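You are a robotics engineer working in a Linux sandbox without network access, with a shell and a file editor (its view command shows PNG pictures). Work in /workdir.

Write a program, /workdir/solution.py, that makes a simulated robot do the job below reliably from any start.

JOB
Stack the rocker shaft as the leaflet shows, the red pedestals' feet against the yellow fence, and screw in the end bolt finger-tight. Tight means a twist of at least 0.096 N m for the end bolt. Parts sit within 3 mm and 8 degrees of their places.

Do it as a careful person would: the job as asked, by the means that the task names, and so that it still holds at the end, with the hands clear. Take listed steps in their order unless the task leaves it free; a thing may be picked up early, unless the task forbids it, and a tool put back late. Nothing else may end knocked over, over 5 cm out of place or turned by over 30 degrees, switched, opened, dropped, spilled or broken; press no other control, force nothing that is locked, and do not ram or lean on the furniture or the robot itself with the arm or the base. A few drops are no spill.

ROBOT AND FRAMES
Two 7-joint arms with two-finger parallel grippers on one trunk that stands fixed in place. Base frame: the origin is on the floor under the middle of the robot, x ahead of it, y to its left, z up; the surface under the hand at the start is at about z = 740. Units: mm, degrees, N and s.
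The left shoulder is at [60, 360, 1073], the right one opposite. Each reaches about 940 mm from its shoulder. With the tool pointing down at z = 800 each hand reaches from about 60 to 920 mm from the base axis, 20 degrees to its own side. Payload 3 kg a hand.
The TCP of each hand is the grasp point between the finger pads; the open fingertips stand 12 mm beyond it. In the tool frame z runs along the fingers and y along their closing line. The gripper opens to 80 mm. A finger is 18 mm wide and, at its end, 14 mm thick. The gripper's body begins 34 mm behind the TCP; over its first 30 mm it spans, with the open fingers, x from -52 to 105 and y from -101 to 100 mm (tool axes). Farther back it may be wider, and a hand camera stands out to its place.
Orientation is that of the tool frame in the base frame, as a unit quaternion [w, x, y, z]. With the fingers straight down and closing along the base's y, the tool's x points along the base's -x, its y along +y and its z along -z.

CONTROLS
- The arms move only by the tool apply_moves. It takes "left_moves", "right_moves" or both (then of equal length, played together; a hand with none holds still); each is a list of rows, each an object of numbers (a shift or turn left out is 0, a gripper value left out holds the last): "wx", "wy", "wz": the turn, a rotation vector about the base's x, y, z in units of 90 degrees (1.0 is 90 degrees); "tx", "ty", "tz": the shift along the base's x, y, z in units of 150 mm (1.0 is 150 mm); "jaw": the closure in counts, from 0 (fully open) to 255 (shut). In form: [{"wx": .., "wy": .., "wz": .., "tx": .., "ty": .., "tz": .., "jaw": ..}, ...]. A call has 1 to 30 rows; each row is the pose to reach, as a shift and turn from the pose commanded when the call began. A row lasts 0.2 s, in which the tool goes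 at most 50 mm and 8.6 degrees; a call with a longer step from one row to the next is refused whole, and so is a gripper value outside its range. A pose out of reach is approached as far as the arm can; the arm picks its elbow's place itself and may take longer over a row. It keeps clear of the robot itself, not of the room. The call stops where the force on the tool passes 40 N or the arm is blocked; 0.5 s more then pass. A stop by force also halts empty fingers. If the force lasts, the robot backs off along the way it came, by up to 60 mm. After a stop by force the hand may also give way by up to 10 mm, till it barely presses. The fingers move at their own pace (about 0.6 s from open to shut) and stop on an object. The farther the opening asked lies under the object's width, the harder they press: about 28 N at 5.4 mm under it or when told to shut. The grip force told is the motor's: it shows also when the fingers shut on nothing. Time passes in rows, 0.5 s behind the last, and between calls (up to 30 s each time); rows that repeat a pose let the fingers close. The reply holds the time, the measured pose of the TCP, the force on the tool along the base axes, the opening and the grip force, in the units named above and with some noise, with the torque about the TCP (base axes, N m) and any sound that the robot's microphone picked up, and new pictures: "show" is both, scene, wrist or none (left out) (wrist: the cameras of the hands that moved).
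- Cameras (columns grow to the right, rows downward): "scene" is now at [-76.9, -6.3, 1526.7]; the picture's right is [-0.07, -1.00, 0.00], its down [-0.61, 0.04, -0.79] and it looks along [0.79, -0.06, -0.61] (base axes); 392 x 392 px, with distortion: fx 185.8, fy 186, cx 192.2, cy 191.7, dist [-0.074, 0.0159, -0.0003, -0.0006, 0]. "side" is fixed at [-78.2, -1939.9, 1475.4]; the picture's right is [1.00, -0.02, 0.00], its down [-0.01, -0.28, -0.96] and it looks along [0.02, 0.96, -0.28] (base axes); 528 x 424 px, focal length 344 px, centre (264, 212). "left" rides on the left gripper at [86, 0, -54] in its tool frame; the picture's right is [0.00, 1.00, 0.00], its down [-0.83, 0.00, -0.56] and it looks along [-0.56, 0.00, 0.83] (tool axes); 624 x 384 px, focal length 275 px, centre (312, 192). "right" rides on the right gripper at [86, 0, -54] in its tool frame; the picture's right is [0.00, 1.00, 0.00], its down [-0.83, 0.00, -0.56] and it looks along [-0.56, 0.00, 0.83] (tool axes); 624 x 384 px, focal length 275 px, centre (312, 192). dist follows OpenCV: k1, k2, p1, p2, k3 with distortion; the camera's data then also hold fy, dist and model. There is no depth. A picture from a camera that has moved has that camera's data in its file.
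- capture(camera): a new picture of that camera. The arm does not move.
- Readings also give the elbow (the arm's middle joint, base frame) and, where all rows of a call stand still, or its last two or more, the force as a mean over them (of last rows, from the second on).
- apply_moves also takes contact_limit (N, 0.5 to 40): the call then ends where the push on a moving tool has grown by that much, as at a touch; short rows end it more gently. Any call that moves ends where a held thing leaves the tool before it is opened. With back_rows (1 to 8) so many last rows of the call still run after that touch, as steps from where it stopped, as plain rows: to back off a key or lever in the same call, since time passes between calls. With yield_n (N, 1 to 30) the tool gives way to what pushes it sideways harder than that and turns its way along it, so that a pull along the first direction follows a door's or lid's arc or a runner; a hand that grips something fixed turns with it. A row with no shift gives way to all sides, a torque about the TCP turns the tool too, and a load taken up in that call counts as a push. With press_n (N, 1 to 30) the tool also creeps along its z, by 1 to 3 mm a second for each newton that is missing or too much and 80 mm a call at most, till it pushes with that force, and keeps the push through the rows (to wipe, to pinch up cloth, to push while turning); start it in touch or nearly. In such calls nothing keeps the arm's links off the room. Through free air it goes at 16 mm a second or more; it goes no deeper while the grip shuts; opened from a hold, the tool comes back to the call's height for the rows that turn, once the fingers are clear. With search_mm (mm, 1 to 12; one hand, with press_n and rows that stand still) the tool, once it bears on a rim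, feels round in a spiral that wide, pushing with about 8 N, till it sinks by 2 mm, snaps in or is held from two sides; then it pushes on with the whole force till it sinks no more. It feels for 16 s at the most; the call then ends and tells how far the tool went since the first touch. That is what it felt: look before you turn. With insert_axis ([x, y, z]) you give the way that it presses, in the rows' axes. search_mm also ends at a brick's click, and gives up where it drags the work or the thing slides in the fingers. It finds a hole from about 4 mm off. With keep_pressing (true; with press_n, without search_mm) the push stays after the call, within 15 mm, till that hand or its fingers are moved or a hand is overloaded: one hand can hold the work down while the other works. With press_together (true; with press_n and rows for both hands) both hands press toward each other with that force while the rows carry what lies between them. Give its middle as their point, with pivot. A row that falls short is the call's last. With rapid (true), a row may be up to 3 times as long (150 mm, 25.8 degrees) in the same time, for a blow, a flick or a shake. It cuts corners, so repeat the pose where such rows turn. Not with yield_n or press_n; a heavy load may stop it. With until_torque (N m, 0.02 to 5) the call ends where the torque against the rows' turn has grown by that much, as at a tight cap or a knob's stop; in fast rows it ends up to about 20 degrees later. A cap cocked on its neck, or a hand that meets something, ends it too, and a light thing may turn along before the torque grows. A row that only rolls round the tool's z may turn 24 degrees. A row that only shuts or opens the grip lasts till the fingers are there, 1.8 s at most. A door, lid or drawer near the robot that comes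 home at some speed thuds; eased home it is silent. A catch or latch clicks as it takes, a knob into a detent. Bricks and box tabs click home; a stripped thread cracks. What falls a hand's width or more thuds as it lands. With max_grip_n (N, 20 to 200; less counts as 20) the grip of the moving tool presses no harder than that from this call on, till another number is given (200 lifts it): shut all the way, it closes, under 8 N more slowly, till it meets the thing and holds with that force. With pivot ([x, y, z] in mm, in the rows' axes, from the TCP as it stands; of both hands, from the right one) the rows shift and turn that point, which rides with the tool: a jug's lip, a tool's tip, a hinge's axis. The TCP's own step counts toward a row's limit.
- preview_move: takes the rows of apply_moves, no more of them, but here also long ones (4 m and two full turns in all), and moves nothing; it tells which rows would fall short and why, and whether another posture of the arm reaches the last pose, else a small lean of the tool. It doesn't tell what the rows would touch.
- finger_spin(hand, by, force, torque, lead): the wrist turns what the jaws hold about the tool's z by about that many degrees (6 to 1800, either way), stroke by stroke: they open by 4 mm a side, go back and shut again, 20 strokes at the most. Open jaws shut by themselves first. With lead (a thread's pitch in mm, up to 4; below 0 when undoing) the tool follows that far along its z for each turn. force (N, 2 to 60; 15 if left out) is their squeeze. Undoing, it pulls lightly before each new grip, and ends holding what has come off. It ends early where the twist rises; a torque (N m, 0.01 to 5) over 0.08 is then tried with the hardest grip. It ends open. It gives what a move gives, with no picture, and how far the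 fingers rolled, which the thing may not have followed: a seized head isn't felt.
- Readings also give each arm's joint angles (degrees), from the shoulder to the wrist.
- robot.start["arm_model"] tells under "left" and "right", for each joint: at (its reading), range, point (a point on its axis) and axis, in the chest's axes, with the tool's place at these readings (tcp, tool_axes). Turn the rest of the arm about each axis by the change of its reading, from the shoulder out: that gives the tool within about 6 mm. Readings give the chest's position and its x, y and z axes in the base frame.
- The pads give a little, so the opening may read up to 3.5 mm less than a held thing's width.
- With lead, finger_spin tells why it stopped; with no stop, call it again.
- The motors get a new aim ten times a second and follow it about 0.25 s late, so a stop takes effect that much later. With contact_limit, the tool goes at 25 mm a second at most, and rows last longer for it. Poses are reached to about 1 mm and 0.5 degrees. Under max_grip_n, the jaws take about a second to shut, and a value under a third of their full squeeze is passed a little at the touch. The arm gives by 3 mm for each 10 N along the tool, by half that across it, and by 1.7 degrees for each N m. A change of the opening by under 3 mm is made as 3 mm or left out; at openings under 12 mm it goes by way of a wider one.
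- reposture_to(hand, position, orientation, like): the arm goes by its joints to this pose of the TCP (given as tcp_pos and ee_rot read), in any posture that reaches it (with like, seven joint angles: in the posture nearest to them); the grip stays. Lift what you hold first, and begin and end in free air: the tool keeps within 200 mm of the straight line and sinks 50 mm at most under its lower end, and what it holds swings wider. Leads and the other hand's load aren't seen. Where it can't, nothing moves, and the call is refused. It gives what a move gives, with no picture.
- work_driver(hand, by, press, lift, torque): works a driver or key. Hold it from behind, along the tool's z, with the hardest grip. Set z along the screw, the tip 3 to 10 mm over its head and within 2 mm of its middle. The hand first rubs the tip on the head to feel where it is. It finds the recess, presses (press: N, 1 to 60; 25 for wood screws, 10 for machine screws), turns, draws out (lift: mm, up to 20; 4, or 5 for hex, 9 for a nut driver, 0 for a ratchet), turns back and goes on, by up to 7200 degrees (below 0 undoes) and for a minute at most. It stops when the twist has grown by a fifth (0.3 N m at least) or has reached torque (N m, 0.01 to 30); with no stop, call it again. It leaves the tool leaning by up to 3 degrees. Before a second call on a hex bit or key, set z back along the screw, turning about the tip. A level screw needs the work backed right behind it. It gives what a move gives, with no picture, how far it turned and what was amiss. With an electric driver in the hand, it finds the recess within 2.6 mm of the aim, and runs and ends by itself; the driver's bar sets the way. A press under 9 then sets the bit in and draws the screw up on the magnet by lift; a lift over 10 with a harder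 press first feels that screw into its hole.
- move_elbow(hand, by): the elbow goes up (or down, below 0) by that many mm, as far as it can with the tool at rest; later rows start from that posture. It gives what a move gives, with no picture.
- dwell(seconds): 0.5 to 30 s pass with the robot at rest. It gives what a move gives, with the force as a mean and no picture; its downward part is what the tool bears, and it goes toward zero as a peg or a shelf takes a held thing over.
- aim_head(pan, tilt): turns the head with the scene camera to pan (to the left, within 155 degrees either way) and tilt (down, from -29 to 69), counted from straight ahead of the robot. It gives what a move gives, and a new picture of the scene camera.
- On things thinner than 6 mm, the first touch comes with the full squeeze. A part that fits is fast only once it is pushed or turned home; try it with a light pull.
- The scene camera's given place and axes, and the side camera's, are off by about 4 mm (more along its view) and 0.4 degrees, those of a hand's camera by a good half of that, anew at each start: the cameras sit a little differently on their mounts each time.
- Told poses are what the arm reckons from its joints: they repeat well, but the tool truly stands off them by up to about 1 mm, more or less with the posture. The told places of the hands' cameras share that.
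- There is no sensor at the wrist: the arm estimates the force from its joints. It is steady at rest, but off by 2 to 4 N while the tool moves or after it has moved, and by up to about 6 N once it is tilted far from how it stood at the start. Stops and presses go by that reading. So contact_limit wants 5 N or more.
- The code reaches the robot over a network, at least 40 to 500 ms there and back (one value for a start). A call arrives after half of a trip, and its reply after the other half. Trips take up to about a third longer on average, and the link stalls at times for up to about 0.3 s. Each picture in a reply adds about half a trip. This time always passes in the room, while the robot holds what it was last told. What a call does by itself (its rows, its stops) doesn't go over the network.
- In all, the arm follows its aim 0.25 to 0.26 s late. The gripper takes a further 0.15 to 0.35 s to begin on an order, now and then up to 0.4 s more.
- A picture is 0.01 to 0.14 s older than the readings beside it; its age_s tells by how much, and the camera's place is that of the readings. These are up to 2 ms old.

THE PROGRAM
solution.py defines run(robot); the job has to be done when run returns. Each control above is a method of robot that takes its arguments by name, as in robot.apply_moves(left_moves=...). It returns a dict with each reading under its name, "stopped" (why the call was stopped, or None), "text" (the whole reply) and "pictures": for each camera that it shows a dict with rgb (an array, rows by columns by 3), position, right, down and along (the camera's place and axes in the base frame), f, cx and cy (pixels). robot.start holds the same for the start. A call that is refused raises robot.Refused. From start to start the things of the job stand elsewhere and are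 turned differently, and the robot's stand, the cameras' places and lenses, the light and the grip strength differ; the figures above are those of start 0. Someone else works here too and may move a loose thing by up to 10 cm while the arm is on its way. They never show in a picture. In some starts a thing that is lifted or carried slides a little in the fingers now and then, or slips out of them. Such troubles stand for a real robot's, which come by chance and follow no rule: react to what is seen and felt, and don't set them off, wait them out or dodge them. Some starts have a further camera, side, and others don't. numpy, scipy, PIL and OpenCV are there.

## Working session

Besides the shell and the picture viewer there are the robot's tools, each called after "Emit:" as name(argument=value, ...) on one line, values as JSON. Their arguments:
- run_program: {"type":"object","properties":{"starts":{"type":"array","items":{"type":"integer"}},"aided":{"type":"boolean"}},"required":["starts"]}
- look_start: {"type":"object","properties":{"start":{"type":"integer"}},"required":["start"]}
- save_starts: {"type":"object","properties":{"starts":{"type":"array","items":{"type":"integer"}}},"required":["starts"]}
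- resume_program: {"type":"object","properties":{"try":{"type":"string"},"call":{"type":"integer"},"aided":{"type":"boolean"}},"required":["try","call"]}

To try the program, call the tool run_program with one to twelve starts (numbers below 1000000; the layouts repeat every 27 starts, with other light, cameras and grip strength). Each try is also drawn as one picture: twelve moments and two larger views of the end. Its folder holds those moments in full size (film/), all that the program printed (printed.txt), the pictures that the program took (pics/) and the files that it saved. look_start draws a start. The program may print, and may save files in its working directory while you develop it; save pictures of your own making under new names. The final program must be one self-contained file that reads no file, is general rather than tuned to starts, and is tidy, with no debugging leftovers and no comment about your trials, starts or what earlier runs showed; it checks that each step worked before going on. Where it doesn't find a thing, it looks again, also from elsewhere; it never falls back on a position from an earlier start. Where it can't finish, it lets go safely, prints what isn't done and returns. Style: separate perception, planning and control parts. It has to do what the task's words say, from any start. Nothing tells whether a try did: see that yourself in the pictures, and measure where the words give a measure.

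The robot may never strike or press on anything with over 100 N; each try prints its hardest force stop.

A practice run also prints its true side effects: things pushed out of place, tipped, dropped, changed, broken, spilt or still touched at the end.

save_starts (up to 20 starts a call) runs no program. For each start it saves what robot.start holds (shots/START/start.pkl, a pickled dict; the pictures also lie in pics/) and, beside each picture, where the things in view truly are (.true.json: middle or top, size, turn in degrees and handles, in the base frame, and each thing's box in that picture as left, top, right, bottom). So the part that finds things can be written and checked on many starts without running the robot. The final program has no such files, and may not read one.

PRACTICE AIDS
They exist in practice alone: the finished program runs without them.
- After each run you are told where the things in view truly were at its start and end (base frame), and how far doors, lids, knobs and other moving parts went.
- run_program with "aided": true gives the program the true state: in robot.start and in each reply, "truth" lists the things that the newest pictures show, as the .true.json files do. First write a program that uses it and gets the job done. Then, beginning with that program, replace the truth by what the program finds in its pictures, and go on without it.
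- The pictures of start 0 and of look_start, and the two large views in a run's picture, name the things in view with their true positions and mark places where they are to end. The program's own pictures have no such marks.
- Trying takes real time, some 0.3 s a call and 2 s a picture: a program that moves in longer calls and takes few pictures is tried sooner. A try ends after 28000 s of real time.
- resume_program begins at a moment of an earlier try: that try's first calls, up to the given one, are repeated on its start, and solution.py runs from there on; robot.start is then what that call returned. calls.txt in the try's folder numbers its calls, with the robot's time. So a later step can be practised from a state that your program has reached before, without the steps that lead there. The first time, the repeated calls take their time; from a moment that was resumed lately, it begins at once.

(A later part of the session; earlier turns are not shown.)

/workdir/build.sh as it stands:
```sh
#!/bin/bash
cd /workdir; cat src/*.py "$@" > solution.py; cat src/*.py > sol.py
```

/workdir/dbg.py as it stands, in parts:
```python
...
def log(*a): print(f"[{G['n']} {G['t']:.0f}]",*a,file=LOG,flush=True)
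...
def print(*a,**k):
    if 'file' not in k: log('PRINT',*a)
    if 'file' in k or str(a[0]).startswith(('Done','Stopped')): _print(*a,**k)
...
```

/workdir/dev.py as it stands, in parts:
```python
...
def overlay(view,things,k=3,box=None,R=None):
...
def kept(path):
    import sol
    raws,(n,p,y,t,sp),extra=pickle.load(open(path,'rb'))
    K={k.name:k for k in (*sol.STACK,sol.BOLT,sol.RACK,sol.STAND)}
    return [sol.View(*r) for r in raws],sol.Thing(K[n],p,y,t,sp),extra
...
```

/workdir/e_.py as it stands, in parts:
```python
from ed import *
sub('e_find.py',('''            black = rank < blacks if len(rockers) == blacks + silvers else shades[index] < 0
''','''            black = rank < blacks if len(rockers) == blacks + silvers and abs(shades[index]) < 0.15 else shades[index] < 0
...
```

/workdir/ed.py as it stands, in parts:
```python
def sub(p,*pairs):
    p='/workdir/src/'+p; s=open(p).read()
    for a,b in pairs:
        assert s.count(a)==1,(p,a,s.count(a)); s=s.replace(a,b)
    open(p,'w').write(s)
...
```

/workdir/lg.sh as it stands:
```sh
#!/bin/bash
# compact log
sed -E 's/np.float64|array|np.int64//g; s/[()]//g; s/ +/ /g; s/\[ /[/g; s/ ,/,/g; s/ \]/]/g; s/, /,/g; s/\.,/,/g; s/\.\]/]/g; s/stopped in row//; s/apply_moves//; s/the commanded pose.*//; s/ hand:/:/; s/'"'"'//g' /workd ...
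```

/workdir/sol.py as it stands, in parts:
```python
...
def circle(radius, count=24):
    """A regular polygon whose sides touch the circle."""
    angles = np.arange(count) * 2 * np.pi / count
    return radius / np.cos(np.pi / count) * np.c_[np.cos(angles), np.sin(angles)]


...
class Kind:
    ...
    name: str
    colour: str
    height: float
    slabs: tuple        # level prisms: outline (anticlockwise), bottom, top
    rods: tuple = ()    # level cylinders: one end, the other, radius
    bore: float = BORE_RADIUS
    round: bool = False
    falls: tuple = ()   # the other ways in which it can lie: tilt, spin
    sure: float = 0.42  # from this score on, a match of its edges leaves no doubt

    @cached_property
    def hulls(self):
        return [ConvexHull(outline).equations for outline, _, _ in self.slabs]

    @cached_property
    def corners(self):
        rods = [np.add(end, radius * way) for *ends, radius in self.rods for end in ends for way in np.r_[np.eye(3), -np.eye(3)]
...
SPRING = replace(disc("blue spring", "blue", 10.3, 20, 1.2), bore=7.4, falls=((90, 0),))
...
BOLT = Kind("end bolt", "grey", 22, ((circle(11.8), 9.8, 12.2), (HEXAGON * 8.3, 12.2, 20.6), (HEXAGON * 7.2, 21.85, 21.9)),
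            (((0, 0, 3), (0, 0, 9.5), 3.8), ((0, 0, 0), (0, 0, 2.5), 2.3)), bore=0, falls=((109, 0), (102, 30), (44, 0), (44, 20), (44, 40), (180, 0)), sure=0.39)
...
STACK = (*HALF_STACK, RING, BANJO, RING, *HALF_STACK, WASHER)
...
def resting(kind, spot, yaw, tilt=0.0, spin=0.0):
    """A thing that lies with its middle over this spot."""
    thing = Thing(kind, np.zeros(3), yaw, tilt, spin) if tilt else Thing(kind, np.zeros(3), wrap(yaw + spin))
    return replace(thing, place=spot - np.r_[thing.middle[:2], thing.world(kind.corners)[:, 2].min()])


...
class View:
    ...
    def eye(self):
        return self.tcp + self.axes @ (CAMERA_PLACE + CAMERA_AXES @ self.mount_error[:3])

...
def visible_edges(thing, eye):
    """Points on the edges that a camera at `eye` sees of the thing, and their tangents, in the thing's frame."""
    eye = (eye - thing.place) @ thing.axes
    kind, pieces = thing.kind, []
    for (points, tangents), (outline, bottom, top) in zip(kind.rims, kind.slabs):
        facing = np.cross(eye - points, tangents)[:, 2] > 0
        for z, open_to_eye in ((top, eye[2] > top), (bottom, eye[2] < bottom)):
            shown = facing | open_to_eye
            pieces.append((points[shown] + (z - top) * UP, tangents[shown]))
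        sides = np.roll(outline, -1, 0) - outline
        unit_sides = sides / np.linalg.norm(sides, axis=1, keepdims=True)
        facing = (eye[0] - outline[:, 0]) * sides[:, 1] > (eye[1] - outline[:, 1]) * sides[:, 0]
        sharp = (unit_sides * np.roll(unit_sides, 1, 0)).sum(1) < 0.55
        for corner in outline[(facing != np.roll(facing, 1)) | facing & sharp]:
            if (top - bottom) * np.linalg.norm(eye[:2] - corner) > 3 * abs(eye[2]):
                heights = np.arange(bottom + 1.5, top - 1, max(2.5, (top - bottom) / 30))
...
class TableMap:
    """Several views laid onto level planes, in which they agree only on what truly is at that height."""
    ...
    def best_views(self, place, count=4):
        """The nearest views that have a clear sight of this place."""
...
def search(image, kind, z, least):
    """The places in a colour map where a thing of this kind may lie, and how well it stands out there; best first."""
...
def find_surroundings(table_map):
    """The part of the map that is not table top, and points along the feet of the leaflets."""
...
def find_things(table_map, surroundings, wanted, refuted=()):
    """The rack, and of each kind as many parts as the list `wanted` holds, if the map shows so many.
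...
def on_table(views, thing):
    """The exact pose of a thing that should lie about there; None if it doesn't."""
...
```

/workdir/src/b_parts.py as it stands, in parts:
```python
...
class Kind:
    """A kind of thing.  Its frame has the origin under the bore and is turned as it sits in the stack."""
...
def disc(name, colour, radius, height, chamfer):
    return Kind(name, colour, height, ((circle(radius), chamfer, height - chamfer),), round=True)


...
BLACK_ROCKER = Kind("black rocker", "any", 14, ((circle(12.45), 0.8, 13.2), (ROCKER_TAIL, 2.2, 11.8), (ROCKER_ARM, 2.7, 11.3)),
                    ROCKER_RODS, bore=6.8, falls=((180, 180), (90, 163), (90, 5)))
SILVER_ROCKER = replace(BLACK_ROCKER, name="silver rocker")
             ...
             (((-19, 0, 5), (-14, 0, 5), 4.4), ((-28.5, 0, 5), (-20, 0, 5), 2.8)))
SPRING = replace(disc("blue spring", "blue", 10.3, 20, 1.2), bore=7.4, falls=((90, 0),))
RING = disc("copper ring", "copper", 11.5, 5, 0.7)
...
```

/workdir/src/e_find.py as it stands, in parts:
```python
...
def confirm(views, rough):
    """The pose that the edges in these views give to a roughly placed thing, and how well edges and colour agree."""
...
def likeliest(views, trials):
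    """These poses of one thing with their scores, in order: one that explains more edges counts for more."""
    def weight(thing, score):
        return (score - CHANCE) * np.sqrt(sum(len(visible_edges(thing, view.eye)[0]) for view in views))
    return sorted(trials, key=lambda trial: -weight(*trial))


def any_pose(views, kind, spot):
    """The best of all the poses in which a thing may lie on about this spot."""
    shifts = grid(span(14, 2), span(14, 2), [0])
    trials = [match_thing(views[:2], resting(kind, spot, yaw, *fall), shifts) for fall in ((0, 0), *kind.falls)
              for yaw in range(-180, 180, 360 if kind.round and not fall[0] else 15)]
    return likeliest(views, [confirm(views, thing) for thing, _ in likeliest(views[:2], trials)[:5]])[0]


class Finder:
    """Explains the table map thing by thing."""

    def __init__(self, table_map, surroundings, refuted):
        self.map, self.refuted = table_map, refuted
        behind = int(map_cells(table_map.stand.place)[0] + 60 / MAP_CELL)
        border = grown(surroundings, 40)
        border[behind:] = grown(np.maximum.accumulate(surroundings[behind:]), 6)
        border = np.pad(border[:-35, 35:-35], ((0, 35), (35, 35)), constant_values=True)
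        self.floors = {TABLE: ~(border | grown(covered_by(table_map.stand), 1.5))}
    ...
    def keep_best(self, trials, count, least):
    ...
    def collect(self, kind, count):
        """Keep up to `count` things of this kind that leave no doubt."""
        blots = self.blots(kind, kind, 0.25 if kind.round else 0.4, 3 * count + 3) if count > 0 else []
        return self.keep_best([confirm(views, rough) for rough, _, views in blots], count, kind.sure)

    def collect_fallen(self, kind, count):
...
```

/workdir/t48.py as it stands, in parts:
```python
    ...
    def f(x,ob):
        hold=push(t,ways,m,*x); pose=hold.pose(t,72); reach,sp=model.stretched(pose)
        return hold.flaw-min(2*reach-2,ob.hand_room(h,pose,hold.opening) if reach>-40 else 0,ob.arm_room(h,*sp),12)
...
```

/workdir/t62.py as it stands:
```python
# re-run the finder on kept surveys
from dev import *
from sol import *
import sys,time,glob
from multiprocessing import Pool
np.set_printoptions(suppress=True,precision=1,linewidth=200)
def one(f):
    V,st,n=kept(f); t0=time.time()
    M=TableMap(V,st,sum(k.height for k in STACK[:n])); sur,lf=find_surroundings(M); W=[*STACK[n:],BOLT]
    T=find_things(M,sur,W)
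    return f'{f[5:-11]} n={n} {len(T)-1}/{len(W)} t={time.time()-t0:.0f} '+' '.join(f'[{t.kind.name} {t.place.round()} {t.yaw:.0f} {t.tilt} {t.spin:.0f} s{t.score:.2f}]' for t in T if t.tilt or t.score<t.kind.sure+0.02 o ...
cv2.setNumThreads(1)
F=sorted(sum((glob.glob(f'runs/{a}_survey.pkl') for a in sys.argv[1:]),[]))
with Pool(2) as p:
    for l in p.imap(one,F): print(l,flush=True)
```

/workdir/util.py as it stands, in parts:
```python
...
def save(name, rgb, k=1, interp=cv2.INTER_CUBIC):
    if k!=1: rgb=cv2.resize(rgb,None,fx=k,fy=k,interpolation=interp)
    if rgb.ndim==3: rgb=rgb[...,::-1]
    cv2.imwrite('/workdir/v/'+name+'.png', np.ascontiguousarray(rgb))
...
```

```bash
cd /workdir; cat t7.py; ls runs/0{38,39,40}_start*/*_survey.pkl | wc -l; cat > t64.py <<'E'
# score distribution by kind on kept surveys
from dev import *
from sol import *
import sys,time,glob
from multiprocessing import Pool
def one(f):
    V,st,n=kept(f)
    M=TableMap(V,st,sum(k.height for k in STACK[:n])); sur,lf=find_surroundings(M); W=[*STACK[n:],BOLT]
    return [(t.kind.name,t.tilt,round(t.score,2)) for t in find_things(M,sur,W)]
cv2.setNumThreads(1)
F=sorted(sum((glob.glob(f'runs/{a}_survey.pkl') for a in sys.argv[1:]),[]))
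R={}
with Pool(2) as p:
    for l in p.imap(one,F):
        for n,t,s in l: R.setdefault((n,t),[]).append(s)
for k in sorted(R): print(k,' '.join('%.2f'%s for s in sorted(R[k])[:24]),'n',len(R[k]))
E
export OMP_NUM_THREADS=1; time python t64.py '040_start*/001' '041_start*/001'
```

```text
from dev import *
from sol import *
import time,sys
from multiprocessing import Pool
def one(s):
    V=views(s); t0=time.time(); st,_=pickle.load(open(f'v/stand{s}.pkl','rb')); st.kind=STAND
    M=TableMap(list(V.values()),st,0); sur,lf=find_surroundings(M); T=find_things(M,sur,list(STACK)+[BOLT]); pickle.dump((st,lf),open(f'v/stand{s}.pkl','wb'))
    pickle.dump([(t.kind.name,t.place,t.yaw,t.tilt,t.spin) for t in T],open(f'v/things{s}.pkl','wb'))
    o=f'{s} n={len(T)} leaf {lf[:,0].min()-st.place[0]:.0f}@{lf[lf[:,0].argmin(),1]:.0f} t {time.time()-t0:.1f}'
    for t in filter(None,map(true_thing,things(D(s)))):
        c=[u for u in T if u.kind is t.kind]
        if not c: o+=' MISSING '+t.kind.name+str(t.place); continue
        u=min(c,key=lambda u:np.linalg.norm(u.place-t.place)); d=np.linalg.norm((u.place-t.place)[:2]); dy=0 if t.kind.round or t.kind is BOLT else wrap(u.yaw-t.yaw)
        if d>4+8*(t.tilt>0) or abs(dy)>6: o+=f' [{t.kind.name} {t.place[:2].round()} d={d:.0f} dy={dy:.0f} u={u.place[:2].round()} {u.score:.2f}]'
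    return o+' '+' '.join('%.2f'%min([u.score for u in T if u.kind is k]+[9]) for k in (PEDESTAL,SPRING,BANJO,BLACK_ROCKER,SILVER_ROCKER,RING,WASHER,BOLT))+''.join(f' {u.kind.name} {u.yaw:.0f} {u.tilt}' for u in T if u.tilt)
cv2.setNumThreads(1)
with Pool(2) as p:
    for l in p.imap(one,list(map(int,sys.argv[1:])) or range(27)): print(l)
67
('black rocker', 0.0) 0.50 0.50 0.51 0.51 0.51 0.52 0.53 0.54 0.55 0.55 0.55 0.56 0.56 0.56 0.56 0.56 0.56 0.56 0.57 0.57 0.57 0.57 0.57 0.57 n 64
('black washer', 0.0) 0.66 0.67 0.67 0.67 0.67 0.68 0.68 0.70 0.71 0.73 0.73 0.73 0.74 0.74 0.74 0.74 n 16
('blue spring', 0.0) 0.58 0.60 0.60 0.61 0.61 0.61 0.61 0.63 0.63 0.63 0.63 0.63 0.63 0.63 0.64 0.64 0.65 0.65 0.65 0.66 0.66 0.66 0.67 0.67 n 32
('brass banjo', 0.0) 0.67 0.68 0.70 0.71 0.71 0.72 0.74 0.74 0.75 0.76 0.76 0.76 0.76 0.76 0.79 0.90 n 16
('copper ring', 0.0) 0.43 0.52 0.52 0.52 0.52 0.53 0.54 0.55 0.55 0.56 0.57 0.57 0.58 0.58 0.58 0.58 0.58 0.58 0.58 0.59 0.59 0.59 0.59 0.60 n 33
('end bolt', 0.0) 0.45 0.46 0.46 0.46 0.47 0.47 0.47 0.47 0.48 0.48 0.49 0.50 0.51 0.51 0.52 0.53 n 16
('rack', 0.0) 0.60 0.62 0.62 0.65 0.66 0.66 0.67 0.72 0.72 0.72 0.72 0.72 0.72 0.74 0.74 0.75 n 16
('red pedestal', 0.0) 0.74 0.74 0.75 0.75 0.76 0.76 0.76 0.76 0.77 0.77 0.77 0.77 0.78 0.78 0.78 0.78 0.78 0.78 0.78 0.78 0.78 0.78 0.79 0.79 n 64
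('silver rocker', 0.0) 0.54 0.54 0.54 0.56 0.56 0.57 0.57 0.57 0.57 0.58 0.58 0.59 0.59 0.59 0.60 0.60 0.60 0.60 0.61 0.61 0.61 0.61 0.61 0.62 n 64ls: cannot access 'runs/039_start*/*_survey.pkl': No such file or directory

real	1m20.744s
user	2m36.843s
sys	0m2.142s
```

```bash
cd /workdir; cat ed.py; cat > p6.py <<'E'
from ed import *
sub('e_find.py',('''class Finder:
    """Explains''','''def second_guess(views, thing, score):
    """This pose with its score, or a likelier one if it leaves room for doubt."""
    if score > thing.kind.sure + 0.08 or not thing.kind.falls:
        return thing, score
    return likeliest(views, [(thing, score), any_pose(views, thing.kind, thing.spot)])[0]


class Finder:
    """Explains'''),
('''        return self.keep_best([confirm(views, rough) for rough, _, views in blots], count, kind.sure)
''','''        trials = [(views, *confirm(views, rough)) for rough, _, views in blots]
        return self.keep_best([second_guess(*trial) for trial in trials if trial[2] > kind.sure], count, kind.sure)
'''))
sub('b_parts.py',('''    return Kind(name, colour, height, ((circle(radius), chamfer, height - chamfer),), round=True)''','''    return Kind(name, colour, height, ((circle(radius), chamfer, height - chamfer),), round=True, falls=((90, 0),))'''),
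(''', bore=7.4, falls=((90, 0),))''',''', bore=7.4)'''))
E
python p6.py; ./build.sh dbg.py; export OMP_NUM_THREADS=1; time python t62.py '041_start*/008'; for s in 19 3; do grep -n TRUTH runs/041_start$s/log.txt | head -2 | cut -c1-400; done; ./lg.sh 041_start3 | grep -E "SURVEY|TIPPED|ACTION|PRINT" | cut -c1-250
```

```text
def sub(p,*pairs):
    p='/workdir/src/'+p; s=open(p).read()
    for a,b in pairs:
        assert s.count(a)==1,(p,a,s.count(a)); s=s.replace(a,b)
    open(p,'w').write(s)
def cut(p,a,b,new):
    p='/workdir/src/'+p; s=open(p).read(); i=s.index(a); j=s.index(b,i) if b else len(s)
    open(p,'w').write(s[:i]+new+s[j:])
041_start12/008 n=0 19/19 t=14 [silver rocker [430. 145. 754.] 130 180 180 s0.50] [end bolt [ 591. -322.  740.] -27 0.0 0 s0.54] [blue spring [487. -70. 750.] -104 90 0 s0.85]
041_start14/008 n=0 19/19 t=23 [blue spring [ 463. -173.  750.] 82 90 0 s0.55] [end bolt [ 518. -249.  740.] -30 0.0 0 s0.49] [silver rocker [470. 169. 753.] -6 90 163 s0.54]
041_start16/008 n=0 19/19 t=20 [blue spring [418.  35. 750.] -174 90 0 s0.48] [end bolt [ 558. -382.  740.] 150 0.0 0 s0.46] [silver rocker [435. 116. 753.] 16 90 5 s0.60]
041_start17/008 n=0 19/19 t=24 [end bolt [ 592. -424.  740.] 21 0.0 0 s0.47] [brass banjo [ 626. -279.  754.] -84 0.0 0 s0.43]
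041_start19/008 n=0 19/19 t=23 [black rocker [758. -52. 754.] 21 180 180 s0.42] [copper ring [406. -76. 752.] 0 90 0 s0.49] [end bolt [ 605. -330.  740.] 159 0.0 0 s0.46] [red pedestal [364. -95. 753.] 22 90 104 s0.90]
041_start2/008 n=0 19/19 t=29 [blue spring [362. -80. 750.] -90 90 0 s0.48] [end bolt [ 610. -310.  740.] -24 0.0 0 s0.50] [red pedestal [ 558. -168.  753.] 0 90 104 s0.90] [silver rocker [485. 168. 753.] -174 90 5 s0.58]
041_start3/008 n=0 19/19 t=12 [end bolt [ 537. -257.  740.] 30 0.0 0 s0.52] [copper ring [466. 181. 752.] 0 90 0 s0.58]
12:[79 211] TRUTH [('exhaust rocker', [481.0, 214.0, 754.0], -134.0, 90), ('rocker pedestal', [370.0, -85.0, 755.0], -67.0, 90), ('copper ring', [407.0, -76.0, 752.0], -90.0, 90)]
22:[127 336] TRUTH [('exhaust rocker', [480.0, 214.0, 754.0], -131.0, 90), ('rocker pedestal', [439.0, 190.0, 749.0], -174.0, 180), ('copper ring', [407.0, -76.0, 752.0], -90.0, 90)]
12:[76 207] TRUTH [('rocker pedestal', [389.0, -191.0, 749.0], -62.0, 180), ('copper ring', [468.0, 181.0, 752.0], -90.0, 90)]
[15 50] SURVEY#1 True 20 [710.2 -0.5 740] -0.2 {left: [709.9,-0.5,1021.9],right: [710.5,-0.5,1022.3]} [end bolt,[537.5,-257,740],0.0]
[23 79] PRINT Trouble: the black rocker isnt where it was.
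[44 134] TIPPED red pedestal 270 [420. -210. 798. 180. -78. 0]
[61 174] TIPPED copper ring None [465. 180. 798. -180. -78. 0]
[76 207] SURVEY#8 True 20 [710.2 -0.5 740] -0.2 {left: [709.9,-0.5,1021.9],right: [710.5,-0.5,1022.3]} [end bolt,[537,-257,740],0.0]
real	1m17.039s
user	2m23.820s
sys	0m1.487s
```

```bash
cd /workdir; for s in 12 14 16 2; do grep -n TRUTH runs/041_start$s/log.txt | head -1 | cut -c1-400; done; cat > p6.py <<'E'
from ed import *
sub('b_parts.py',('''falls=((180, 180), (90, 163), (90, 5)))''','''falls=((180, 180), (90, 163), (90, 5)), sure=0.46)'''))
E
python p6.py; ./build.sh dbg.py; export OMP_NUM_THREADS=1; time python t62.py '041_start19/008' '041_start12/008'; ./lg.sh 041_start12 | grep -E "SURVEY|TIPPED|ACTION|PRINT|table" | cut -c1-250 | head -30
```

```text
12:[81 240] TRUTH [('intake rocker', [429.0, 142.0, 747.0], -140.0, 180), ('spacer spring', [487.0, -78.0, 751.0], 84.0, 90), ('rocker pedestal', [478.0, -255.0, 749.0], 91.0, 180)]
12:[76 228] TRUTH [('spacer spring', [464.0, -165.0, 751.0], -96.0, 90), ('intake rocker', [477.0, 172.0, 749.0], 85.0, 90)]
14:[75 192] TRUTH [('spacer spring', [407.0, 33.0, 750.0], 89.0, 90), ('intake rocker', [442.0, 113.0, 754.0], -73.0, 90), ('rocker pedestal', [493.0, -209.0, 749.0], 89.0, 180)]
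12:[77 212] TRUTH [('spacer spring', [362.0, -91.0, 750.0], -90.0, 90), ('intake rocker', [477.0, 175.0, 749.0], 98.0, 90), ('rocker pedestal', [568.0, -159.0, 755.0], -89.0, 90)]
041_start12/008 n=0 19/19 t=15 [silver rocker [430. 145. 754.] 130 180 180 s0.50] [end bolt [ 591. -322.  740.] -27 0.0 0 s0.54] [blue spring [487. -70. 750.] -104 90 0 s0.85]
041_start19/008 n=0 19/19 t=31 [copper ring [406. -76. 752.] 0 90 0 s0.49] [end bolt [ 605. -330.  740.] 159 0.0 0 s0.46] [red pedestal [364. -95. 753.] 22 90 104 s0.90] [black rocker [480. 223. 753.] -42 90 5 s0.62]
[14 52] SURVEY#1 True 20 [660. -0.6 740] 0.4 {left: [659.8,-0.7,1021.1],right: [660.3,-0.5,1022.5]} [end bolt,[591,-322,740],0.0]
[21 83] table#2 silver rocker 1 s0.51 [539.5,-30,740],142,0.0 moved [1.5 1.5 0] err [0.3,0.6,0],-0.1,0
[22 86] table#3 silver rocker 2 s0.53 [538.9,-30.7,740],143,0.0 moved [-0.5 -0.7 0] err [-0.3,-0.1,0],0.8,0
[32 112] TIPPED silver rocker 180 [435. 165. 798. -180. -78. 0]
[40 136] table#4 red pedestal 1 s0.85 [664.8,-290.4,740],-78,0.0 moved [0.8 -0.9 0] err [0.6,-0.7,0],-0.1,0
[41 139] table#5 red pedestal 2 s0.85 [664.7,-290.3,740],-78,0.0 moved [-0.1 0. 0] err [0.5,-0.6,0],-0.1,0
[54 171] TIPPED red pedestal 0 [510. -255. 798. 180. -78. 0]
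[56 176] table#6 blue spring 1 s0.63 [780.2,-83.8,740],4,0.0 moved [2.2 -1.3 -0] err [1.2,-0.8,-0],104.5,0
[57 180] table#7 blue spring 2 s0.63 [779.3,-83.7,740],-6,0.0 moved [-0.9 0.1 0] err [0.3,-0.7,0],93.7,0
[66 200] TIPPED blue spring None [540. -75. 812. 180. -78. 0]
[81 240] SURVEY#8 True 20 [660. -0.6 740] 0.4 {left: [659.8,-0.7,1021.1],right: [660.3,-0.5,1022.5]} [end bolt,[591,-322,740],0.0,blue spring,[487,-69.5,750.4],90]
[81 240] ACTION 0 blue spring carry,right,red pedestal,[477,-254.3,755.5,94.5,0,0],room 30,open 56,[510,-255,740],0.0 23s
[88 286] table#9 red pedestal 1 s0.84 [469.6,-254.6,740],1,0.0 moved [1.1 0.4 0] err [-16.9,0.2,0],-179.8,180
[89 289] table#10 red pedestal 2 s0.83 [469.8,-254.8,740],1,0.0 moved [0.2 -0.2 0] err [-16.7,0,0],180.0,180
[99 310] table#11 red pedestal 1 s0.83 [510.7,-254.4,740],0,0.0 moved [0.7 0.6 0] err [-16.8,0.6,0],-179.8,180
[101 316] ACTION 0 blue spring drag,right,blue spring,[537.4,-89.5,771.8,-91.9,0,0],room 30,open 77,[487,-219.5,750.4],90 2s
[104 330] table#12 blue spring 1 s0.00 None moved None err None
[105 332] table#13 blue spring 2 s0.00 None moved None err None
[111 347] table#14 blue spring 1 s0.00 None moved None err None
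[111 347] PRINT Trouble: the blue spring isnt where it was left.
[129 400] SURVEY#15 True 20 [660. -0.6 740] 0.4 {left: [659.8,-0.7,1021.1],right: [660.3,-0.5,1022.5]} [end bolt,[591,-321.5,740],0.0,blue spring,[481.5,-99,750.4],90]
[129 400] ACTION 0 blue spring drag,left,blue spring,[537.6,-99.2,771.8,-91.6,0,0],room 30,open 80,[501.5,-39,750.4],90 22s
[135 441] table#16 blue spring 1 s0.45 [476.8,-88,750.4],359,90 moved [-4.7 11. 0] err [-9.2,0,12.4],-176.5,90
[135 441] PRINT Trouble: the blue spring needs another approach.
[137 448] ACTION 0 blue spring carry,right,blue spring,[489.2,-88.3,755.9,178.5,24.2,0],room 30,open 34,[420,-270,740],0.0 2s
[144 466] table#17 blue spring 1 s0.61 [476,-88.1,750.4],357,90 moved [-0.8 -0.1 0] err [-10,-0.1,12.4],-178.3,90
[145 470] table#18 blue spring 2 s0.64 [475.9,-88,750.4],356,90 moved [-0.1 0.1 0] err [-10.1,-0,12.4],-179.0,90
[155 494] table#19 blue spring 1 s0.81 [420.5,-265.8,740],-86,0.0 moved [0.5 4.2 -0] err [0.5,0.2,-0],-164.0,180
real	0m31.758s
user	0m45.909s
sys	0m0.698s
```

```bash
cd /workdir; cat > t65.py <<'E'
from dev import *
from sol import *
ims=[]
for s,p,yaw in ((12,[487,-78],174),(14,[464,-165],-6),(2,[362,-91],0),(16,[407,33],179)):
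    V,st,n=kept(f'runs/041_start{s}/008_survey.pkl'); M=TableMap(V,st,0); spot=np.r_[p,740.]; B=M.best_views(spot)
    t,sc=any_pose(B,SPRING,spot); u,su=confirm(B,resting(SPRING,spot,yaw,90))
    print(s,len(B),t.yaw,t.tilt,t.spot,sc,'true',u.yaw,u.spot,su,[len(visible_edges(x,B[0].eye)[0]) for x in (t,u)])
    for v in B[:3]:
        ims.append(overlay(v,[t],8,R=(22,22))); ims.append(overlay(v,[u],8,R=(22,22)))
    while len(ims)%6: ims.append(ims[-1]*0)
save(np.vstack([np.hstack([cv2.resize(i,(260,260)) for i in ims[k:k+6]]) for k in range(0,len(ims),6)]),'spr')
E
export OMP_NUM_THREADS=1; python t65.py; grep -n "def save" -A4 util.py
```

```text
12 4 -102.0 90 [484.51 -79.62 740.  ] 0.5005345915565751 true 171.0 [487.07 -79.48 740.  ] 0.36230051210592173 [74, 74]
14 2 -93.0 90 [ 465.48 -162.99  740.  ] 0.5442424728811615 true -7.5 [ 465.97 -164.76  740.  ] 0.38212502096976986 [74, 74]
2 3 -90.0 90 [361.5 -90.5 740. ] 0.48304008384940716 true -6.0 [362.45 -91.55 740.  ] 0.4336107482208346 [74, 74]
16 4 -174.0 90 [408.21  33.54 740.  ] 0.4831884813832752 true 182.0 [408.5   32.98 740.  ] 0.4831322974502104 [73, 74]
3:def save(name, rgb, k=1, interp=cv2.INTER_CUBIC):
4-    if k!=1: rgb=cv2.resize(rgb,None,fx=k,fy=k,interpolation=interp)
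5-    if rgb.ndim==3: rgb=rgb[...,::-1]
6-    cv2.imwrite('/workdir/v/'+name+'.png', np.ascontiguousarray(rgb))
7-def project(cam,P):Traceback (most recent call last):
  File "/workdir/t65.py", line 11, in <module>
    save(np.vstack([np.hstack([cv2.resize(i,(260,260)) for i in ims[k:k+6]]) for k in range(0,len(ims),6)]),'spr')
    ~~~~^^^^^^^^^^^^^^^^^^^^^^^^^^^^^^^^^^^^^^^^^^^^^^^^^^^^^^^^^^^^^^^^^^^^^^^^^^^^^^^^^^^^^^^^^^^^^^^^^^^^^^^^^^
  File "/workdir/util.py", line 5, in save
    if rgb.ndim==3: rgb=rgb[...,::-1]
       ^^^^^^^^
AttributeError: 'str' object has no attribute 'ndim'
```

View /workdir/v/spr.png

```text
The path /workdir/v/spr.png does not exist. Please provide a valid path.
```

```bash
cd /workdir; sed -i "s/^save(np.vstack(\(.*\)),'spr')/save('spr',np.vstack(\1))/" t65.py; export OMP_NUM_THREADS=1; python t65.py >/dev/null
```

```text
(no output)
```

View /workdir/v/spr.png

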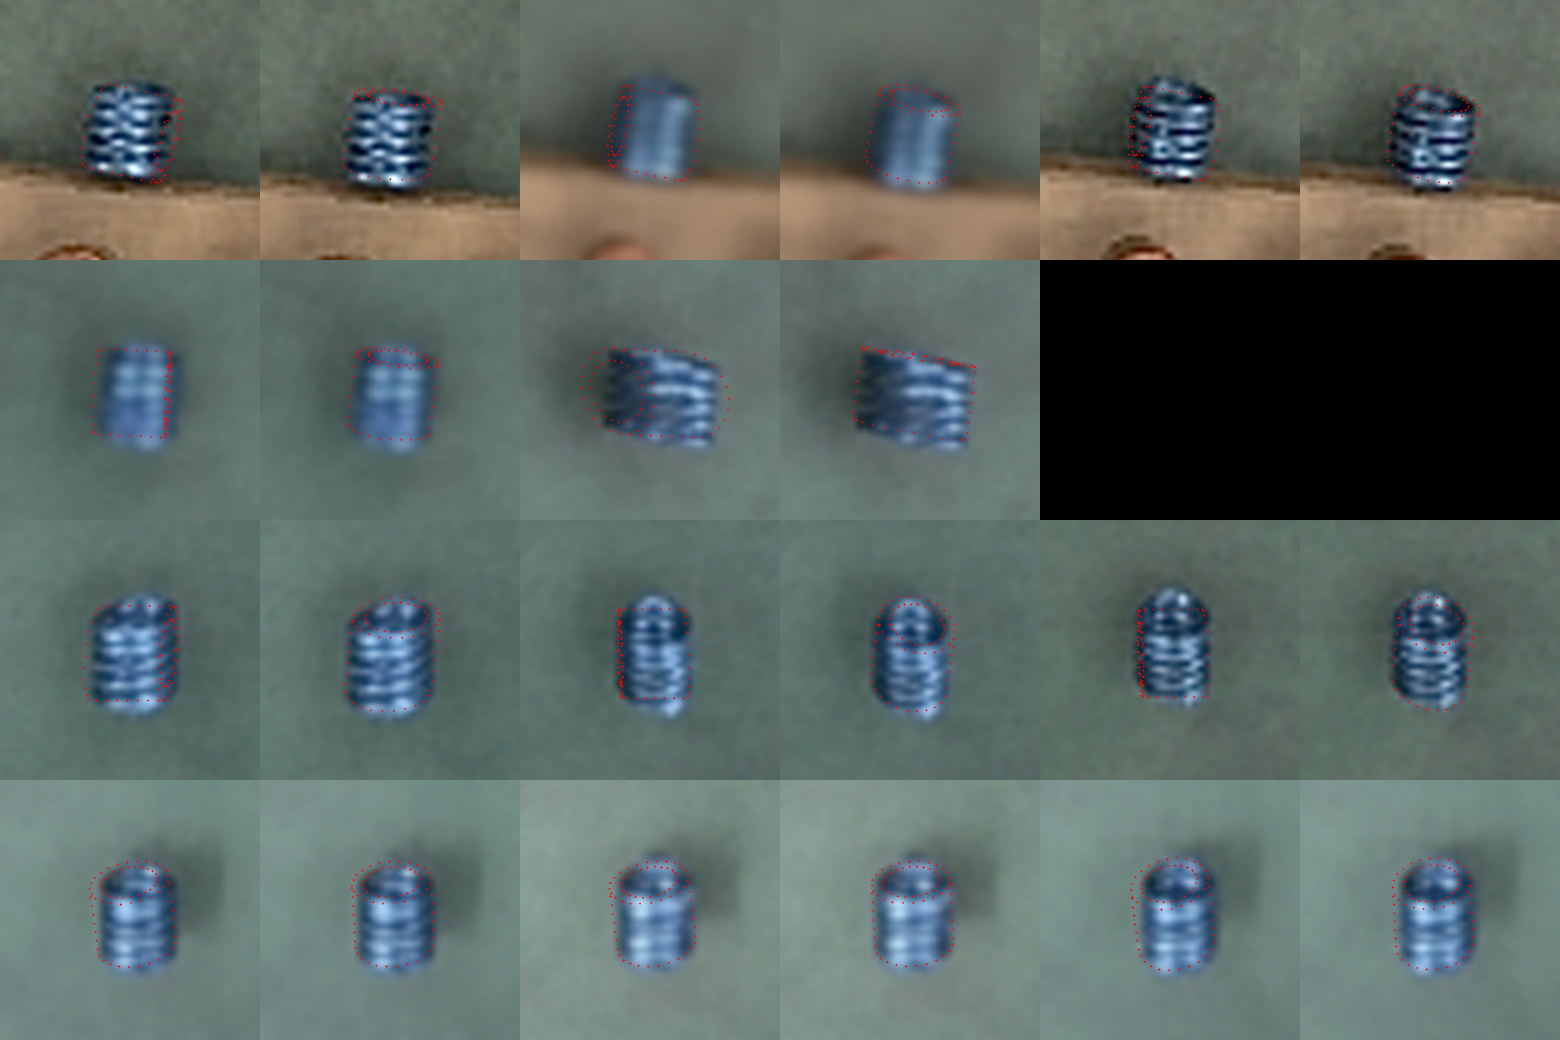

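```bash
cd /workdir; cat > p6.py <<'E'
from ed import *
sub('d_fit.py',('''        for z, open_to_eye in ((top, eye[2] > top), (bottom, eye[2] < bottom)):
''','''        coils = () if thing.upright else ((z, False) for z in kind.coils)
        for z, open_to_eye in ((top, eye[2] > top), (bottom, eye[2] < bottom), *coils):
'''))
sub('b_parts.py',('''    sure: float = 0.42  # from''','''    coils: tuple = ()   # the heights of stripes round it, which tell which way it points when it has fallen
    sure: float = 0.42  # from'''),
(''', bore=7.4)''',''', bore=7.4, coils=(5, 8.3, 11.7, 15))'''))
E
python p6.py; ./build.sh dbg.py; export OMP_NUM_THREADS=1; python t65.py; cat > t66.py <<'E'
# on_table on all kept close looks of a kind, forcing any_pose
from dev import *
from sol import *
import sys,glob,re
from multiprocessing import Pool
name=sys.argv[1]; F=[]
for d in sorted(sum((glob.glob(f'runs/{a}') for a in sys.argv[2:]),[])):
    for l in open(d+'/log.txt'):
        m=re.search(r'table#(\d+) '+name,l)
        if m: F.append((f'{d}/{int(m[1]):03d}_table.pkl',l.strip()[-40:]))
def one(a):
    V,t,_=kept(a[0]); c,s=confirm(V,t); p,sp=any_pose(V,t.kind,t.spot); f=on_table(V,t)
    return f'{a[0][5:-10]} n={len(V)} was {t.tilt} conf {s:.2f} any {p.tilt} {p.yaw:.0f} {sp:.2f} -> {f and (f.tilt,round(f.yaw))} | {a[1]}', (f and f.tilt)!=t.tilt or p.tilt!=t.tilt or t.tilt
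cv2.setNumThreads(1)
with Pool(2) as p:
    n=0
    for l,show in p.imap(one,F):
        n+=1
        if show: print(l,flush=True)
print(n)
E
time python t66.py "blue spring" '041_*' '040_*' '038_*'
```

```text
12 4 -96.0 90 [485.04 -78.29 740.  ] 0.38131357994950743 true 180.0 [486.45 -79.55 740.  ] 0.14344658490005563 [122, 122]
14 2 -93.0 90 [ 464.98 -161.99  740.  ] 0.427349103686732 true -6.0 [ 465.  -164.5  740. ] 0.10869961692240762 [122, 122]
2 3 -180.0 0.0 [364.5 -90.5 740. ] 0.43116050571165543 true -9.0 [355.38 -89.56 740.  ] 0.3105840744869468 [74, 122]
16 4 -180.0 0.0 [408.5  33.  740. ] 0.43456790121080857 true 174.5 [399.04  32.78 740.  ] 0.3181934227993358 [73, 122]
038_start75/008 n=1 was 90 conf 0.23 any 0.0 -180 0.66 -> (0.0, -162) | -0.3,  0.2, -0. ]), np.float64(73.9), 0)
038_start78/005 n=1 was 0.0 conf 0.00 any 0.0 -180 0.00 -> None |  spring 1 s0.00 None moved None err None
038_start78/006 n=2 was 0.0 conf 0.00 any 0.0 -180 0.00 -> None |  spring 2 s0.00 None moved None err None
038_start78/010 n=1 was 0.0 conf 0.00 any 0.0 -180 0.00 -> None |  spring 1 s0.00 None moved None err None
038_start78/098 n=1 was 0.0 conf 0.29 any 90 -110 0.47 -> (90, 72) |  3.9,  8.7, 14.4]), np.float64(1.2), 90)
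038_start78/099 n=1 was 90 conf 0.51 any 90 64 0.50 -> (90, -117) | , -11.5,  14.4]), np.float64(179.4), 90)
038_start78/100 n=1 was 90 conf 0.52 any 90 -111 0.50 -> (90, 71) |  2.5,  6.4, 14.4]), np.float64(5.1), 90)
038_start78/101 n=1 was 90 conf 0.51 any 90 -116 0.54 -> (90, -118) |  -10.5,  14.4]), np.float64(-175.2), 90)
038_start78/102 n=1 was 90 conf 0.49 any 90 68 0.50 -> (90, 66) | 3.5,  6.7, 14.4]), np.float64(-0.2), 90)
038_start78/103 n=1 was 90 conf 0.40 any 90 -116 0.40 -> (90, -115) | 3, -8.8, 14.4]), np.float64(-172.2), 90)
038_start78/104 n=1 was 90 conf 0.47 any 90 -111 0.48 -> (90, 68) |  -10.8,  14.4]), np.float64(-178.2), 90)
038_start78/105 n=2 was 90 conf 0.47 any 90 -111 0.48 -> (90, 67) |  3.3,  8.5, 14.4]), np.float64(1.8), 90)
038_start78/106 n=1 was 90 conf 0.44 any 90 -110 0.45 -> (90, -112) | 4, -8.3, 14.4]), np.float64(-178.1), 90)
038_start78/107 n=1 was 90 conf 0.40 any 90 69 0.40 -> (90, 76) |  3.2,  9.1, 14.4]), np.float64(7.2), 90)
038_start78/108 n=1 was 90 conf 0.39 any 90 75 0.39 -> (90, -106) | .9, -8.3, 14.4]), np.float64(179.1), 90)
038_start78/109 n=1 was 90 conf 0.55 any 90 64 0.55 -> (90, 66) |  -11.5,  14.4]), np.float64(-178.5), 90)
038_start78/110 n=2 was 90 conf 0.52 any 90 69 0.56 -> (90, 67) | 1, -9.6, 14.4]), np.float64(-179.4), 90)
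038_start78/111 n=1 was 90 conf 0.00 any 0.0 -180 0.00 -> None |  spring 1 s0.00 None moved None err None
041_start12/012 n=1 was 90 conf 0.00 any 0.0 -180 0.00 -> None |  spring 1 s0.00 None moved None err None
041_start12/013 n=2 was 90 conf 0.00 any 0.0 -180 0.00 -> None |  spring 2 s0.00 None moved None err None
041_start12/014 n=1 was 90 conf 0.00 any 0.0 -180 0.00 -> None |  spring 1 s0.00 None moved None err None
041_start12/016 n=1 was 90 conf 0.25 any 90 2 0.32 -> (90, -1) | 2,  0. , 12.4]), np.float64(-176.5), 90)
041_start12/017 n=1 was 90 conf 0.61 any 90 -3 0.62 -> (90, -4) |   -0.1,  12.4]), np.float64(-178.3), 90)
041_start12/018 n=2 was 90 conf 0.58 any 90 177 0.57 -> (90, 356) |   -0. ,  12.4]), np.float64(-179.0), 90)
125
real	0m35.192s
user	1m6.557s
sys	0m1.793s
```

```bash
cd /workdir; cat > p6.py <<'E'
from ed import *
sub('d_fit.py',('''        coils = () if thing.upright else ((z, False) for z in kind.coils)
        for z, open_to_eye in ((top, eye[2] > top), (bottom, eye[2] < bottom), *coils):
''','''        for z, open_to_eye in ((top, eye[2] > top), (bottom, eye[2] < bottom)):
'''))
sub('b_parts.py',('''    coils: tuple = ()   # the heights of stripes round it, which tell which way it points when it has fallen
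''',''),
(''', bore=7.4, coils=(5, 8.3, 11.7, 15))''',''', bore=7.4)'''))
E
python p6.py; ./build.sh dbg.py; export OMP_NUM_THREADS=1; (python t66.py "blue spring" '041_*' '040_*' | cut -c1-110;  python t66.py "copper ring" '041_*' '040_*' '038_*' | cut -c1-110; python t66.py "black washer" '041_*' '040_*' '038_*'| cut -c1-110)
```

```text
041_start12/012 n=1 was 90 conf 0.00 any 90 -135 0.00 -> None |  spring 1 s0.00 None moved None err None
041_start12/013 n=2 was 90 conf 0.00 any 0.0 -180 0.00 -> None |  spring 2 s0.00 None moved None err None
041_start12/014 n=1 was 90 conf 0.00 any 90 160 0.00 -> None |  spring 1 s0.00 None moved None err None
041_start12/016 n=1 was 90 conf 0.32 any 90 180 0.46 -> (90, 359) | 2,  0. , 12.4]), np.float64(-176.5), 90)
041_start12/017 n=1 was 90 conf 0.61 any 90 177 0.63 -> (90, 357) |   -0.1,  12.4]), np.float64(-178.3), 90)
041_start12/018 n=2 was 90 conf 0.60 any 90 177 0.63 -> (90, 356) |   -0. ,  12.4]), np.float64(-179.0), 90)
58
80
29
```

```bash
cd /workdir; cp -r src src_bak041; python -m pyflakes sol.py 2>&1 | head; python -m pycodestyle --version 2>&1 | head -1; awk 'length>125{print FILENAME":"FNR": "length}' src/*.py | wc -l; awk 'length>120{n++}END{print n}' src/*.py; grep -nE '^.{121,}$' src/*.py | cut -c1-200
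```

```text
python3.13: No module named pyflakes
python3.13: No module named pycodestyle
34
61
src/b_parts.py:29:        rods = [np.add(end, radius * way) for *ends, radius in self.rods for end in ends for way in np.r_[np.eye(3), -np.eye(3)]
src/b_parts.py:60:BLACK_ROCKER = Kind("black rocker", "any", 14, ((circle(12.45), 0.8, 13.2), (ROCKER_TAIL, 2.2, 11.8), (ROCKER_ARM, 2.7, 11.3)),
src/b_parts.py:70:BOLT = Kind("end bolt", "grey", 22, ((circle(11.8), 9.8, 12.2), (HEXAGON * 8.3, 12.2, 20.6), (HEXAGON * 7.2, 21.85, 21.9)),
src/b_parts.py:71:            (((0, 0, 3), (0, 0, 9.5), 3.8), ((0, 0, 0), (0, 0, 2.5), 2.3)), bore=0, falls=((109, 0), (102, 30), (44, 0), (44, 20), (44, 40), (180, 0)), sure=0.39)
src/b_parts.py:84:SHAFT_END = Kind("shaft", "grey", 0, ((circle(SHAFT_RADIUS), -1.3, -1.2),), (((0, 0, -30), (0, 0, -2), SHAFT_RADIUS),), bore=4.0)
src/b_parts.py:88:    (1.025 * PLATE, 0, 10.5), (FENCE, 0, FENCE_TOP), (circle(SHAFT_RADIUS, 8), 0, SHAFT_TOP), (rectangle(-28, 30, -27, 27), 0, 29),
src/b_parts.py:90:RACK_BULK = Kind("rack", "wood", RACK_TOP, ((RACK.slabs[0][0], 0, RACK_TOP), *((circle(8, 8) + peg[:2], 0, 28) for peg in PEGS)))
src/d_fit.py:59:            score = score + sum(view.lookup(image, pixels) * share for image, share in zip(view.grain, doubled.T)).mean(1)
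src/d_fit.py:68:    shown, clear = np.sum([[view.lookup(image, view.project(points)).sum() for image in (view.colour(thing.kind.colour) * view.clear, view.clear)]
src/d_fit.py:85:    return posed(fit_edges([view.contrast for view in views], model, np.zeros(5), np.array(spread, float), (3, 1.5, 1.5), 0.08,
src/e_find.py:80:            warp = cv2.getPerspectiveTransform(map_cells(places)[:, ::-1].astype(np.float32), view.project(places).astype(np.float32))
src/e_find.py:228:        """Places where the colour of this kind stands out in that shape, each with its contrast and the best views of it."""
src/e_find.py:231:            image = self.map.colour(kind.colour if floor == TABLE else kind.colour.replace("any", "grey"), floor + SHOWS_BEST[kind])
src/e_find.py:244:        for rough, contrast, views in self.blots(kind, SPRING, 0.15, count + 2 + len(self.refuted)) if count > 0 else ():
src/e_find.py:265:            self.floors[TABLE + RACK_TOP] &= ~grown(covered_by(peg), 3 + 5 * (thing in self.things))  # a bare peg looks like a ring
src/e_find.py:268:        """Glare can make a black rocker look pale, so each counts as dark as its darkest view.  One on its side tells little."""
src/e_find.py:269:        shades = [(self.top("light", rocker, 9.8).min() - DARK) * (0.05 if rocker.tilt == 90 else 1) for rocker in rockers]
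src/e_find.py:271:            black = rank < blacks if len(rockers) == blacks + silvers and abs(shades[index]) < 0.15 else shades[index] < 0
src/f_reach.py:56:            free[3:5] = [joints[k] not in self.limits[k] for k in (3, 4)]  # the other joints make up for one at its stop
src/f_reach.py:80:        forearm = np.array([(0, 0), (0, 45), (0, 78), (70, 85), (140, 70), (210, 15), (280, 0), (384, 0)]) @ [back, inward]
src/f_reach.py:110:    return np.vstack([faces.reshape(-1, 3), *(faces[::2, ::2].reshape(-1, 3) + [depth, 0, 0] for depth in (20, 40, 60))])
src/f_reach.py:114:    """Points on the fence and on the leaflets behind it, so close together that no corner of the hand fits between them."""
src/f_reach.py:116:    faces = np.c_[feet, np.full(len(feet), TABLE)][:, None] + np.outer(np.arange(0, LEAFLET_HEIGHT, 3), [LEAFLET_LEAN, 0, 1])
src/f_reach.py:137:        distances = np.min([self.tree.query(centres)[0], centres[:, 2] - self.table, SIDE[hand] * centres[:, 1] + self.other_arm], 0)
src/f_reach.py:146:        return min(self.distance(points + share * shift) for share in np.linspace(0.05, 1, 20)) > min(3, self.distance(points) - 1)
src/g_plan.py:78:SQUARING = {BLACK_ROCKER: ROCKER_SQUARING, SILVER_ROCKER: ROCKER_SQUARING, BANJO: Hold((-15.5, 0, 7), (0, 0, 12), 0, opening=60)}
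src/g_plan.py:84:    arc = [(rot_z(share * angle) @ end - end) * (kind is not BANJO) - [4 * share, 0, 0] for share in np.linspace(1, 0, 5)]
src/g_plan.py:96:            yield from ((grip, turn, pitch) for turn in (turns if thing.kind.round or thing.kind is BOLT else turns[:1]))
src/g_plan.py:100:    """The next tilt toward upright at which a thing comes to rest, and the nearest to it that one turn of the hand gives."""
src/g_plan.py:101:    rest = max([0, *(tilt for tilt, spin in thing.kind.falls if abs(spin - thing.spin) < 45 and tilt < thing.tilt - 30)])
src/g_plan.py:119:    grip = Hold(middle + max(0, thing.floor + 7 - thing.world(middle)[2]) * UP @ thing.axes, (0, 0, 6), np.ptp(across) - 1)
src/g_plan.py:156:    """The hold in which a fingertip's face leans over a spring's rim to push it one of these ways; so it doesn't tip."""
src/g_plan.py:158:    edges = -np.diag(np.sign(hold.at))        # from the lowest corner; each stands square on one of the faces that meet there
src/g_plan.py:164:    return replace(hold, point=(thing.kind.height * UP - 10 * facings[face]) @ thing.axes, push=facings[face], flaw=40 * flaws[face],
src/g_plan.py:172:    shifts = [shift for shift in grid([0, -25, -50, -80, 20], [150, 120, 90, 60, 35, 15], [0]) if shift[1] - shift[0] > 30]
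src/g_plan.py:243:        return np.array([[-20, 120, 0], [20, 120, 0], [-60, 120, 0], [0, 70, 0], [-40, 60, 0], [-15, 30, 0]]) * [1, side, 0]
src/g_plan.py:273:        if model.stretched(pose)[0] < -2 or min(obstacles.hand_room(hand, stop, hold.opening) for stop in stops) < least:
src/g_plan.py:324:            return min(obstacles.hand_room(hand, *state) for state in product((pose, moved(pose, away / 3)), (hold.width, hold.opening))) >= 0
src/g_plan.py:345:        """The way on which the fingertips turn a stacked part straight; None if there is none.  It ends before the part."""
src/g_plan.py:423:                found = joints and self.setting_down(action.hand, thing, action.hold, tilts, joints[0], starts, obstacles)
src/g_plan.py:442:            return min(2 * reach - 2, obstacles.hand_room(hand, pose, opening) if reach > -40 else 0, obstacles.arm_room(hand, *spheres) - 3)
src/g_plan.py:447:            return first if hold.push is None or first < -15 else min(first, room_at(moved(pose, 40 * hold.push), hold.opening, obstacles))
src/g_plan.py:455:            best = minimize(cost, values, (touch, obstacles), "Nelder-Mead", options=dict(initial_simplex=simplex, maxfev=count))
src/g_plan.py:459:        trials = [(cost(values, touch, coarse), values, touch) for touch in self.touches(hand, thing, coarse) for values in angles]
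src/g_plan.py:474:            self.pressings[case] = [entry for hand in HANDS if thing.floor == TABLE for entry in self.pressing(hand, thing, coarse, obstacles)]
src/g_plan.py:479:            actions = filter(None, (self.visit("drag", hand, thing, hold, obstacles, least, entry) for entry in entries))
src/g_plan.py:482:                end = obstacles.let_slide(bulk(thing), shift) and obstacles.trace(self.models[hand], action.joints, onward, hold.opening, least=least)
src/g_plan.py:490:        ways = [[moved(action.pose, shift) for shift in (0 * UP, 0 * UP, *action.entry[::-1])], action.onward if dragged else []]
src/g_plan.py:491:        states = [(pose, reached[1]) for way in ways for pose, reached in self.models[hand].along(action.joints, way) if reached]
src/g_plan.py:492:        swept = np.vstack([bulk(thing) + share * dragged * (action.target.place - thing.place) for share in np.linspace(0, 1, 20)])
src/g_plan.py:497:                min(alone.hand_room(hand, pose, action.hold.opening), alone.arm_room(hand, *spheres)) < -1 for pose, spheres in states)
src/g_plan.py:499:        return [other for other in self.scene.things if other is not thing and other.kind is not RACK and touched(other)]
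src/g_plan.py:524:        places = {thing: (thing.middle - stand.place) @ stand.axes for thing in self.scene.things if thing.kind is not RACK}
src/g_plan.py:525:        return sorted((thing for thing, (x, y, _) in places.items() if x > 55 and abs(y) < (75 if thing.upright else 100)),
src/i_task.py:11:TAPS = ((-4.5, 0, 0), (0, 0, 0), *(rot_z(angle) @ [reach, 0, 0] for reach in (1.8, 3.4) for angle in (0, 180, 60, 240, 120, 300)))
src/i_task.py:140:        expect(arm.move(*way[:2], step=step, **caution(room, more)) and arm.move(*way[2:], step=step), "the way back is blocked")
src/i_task.py:176:        views = [self.look_down(np.multiply(place, [1, SIDE[self.arm.hand], 1]), opening) for place, opening in stations]
src/i_task.py:231:        """Correct a part's pose by close views of it.  Tells how far it was off, in mm or half degrees; None if it isn't seen."""
src/i_task.py:266:            expect(arm.move(moved(pose, action.entry[stop]), rest=1, look=True, **caution(room)), "the hand touched something")
src/i_task.py:339:        expect((touched or action.hold.push is not None) and np.linalg.norm(arm.pose[:3] - pose[:3]) < 7, "the fingertip didn't land on it")
src/i_task.py:516:        undone = [f"fit the {kind.name}" for kind in job.to_do] + [f"straighten a {thing.kind.name}" for thing in job.crooked]
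```

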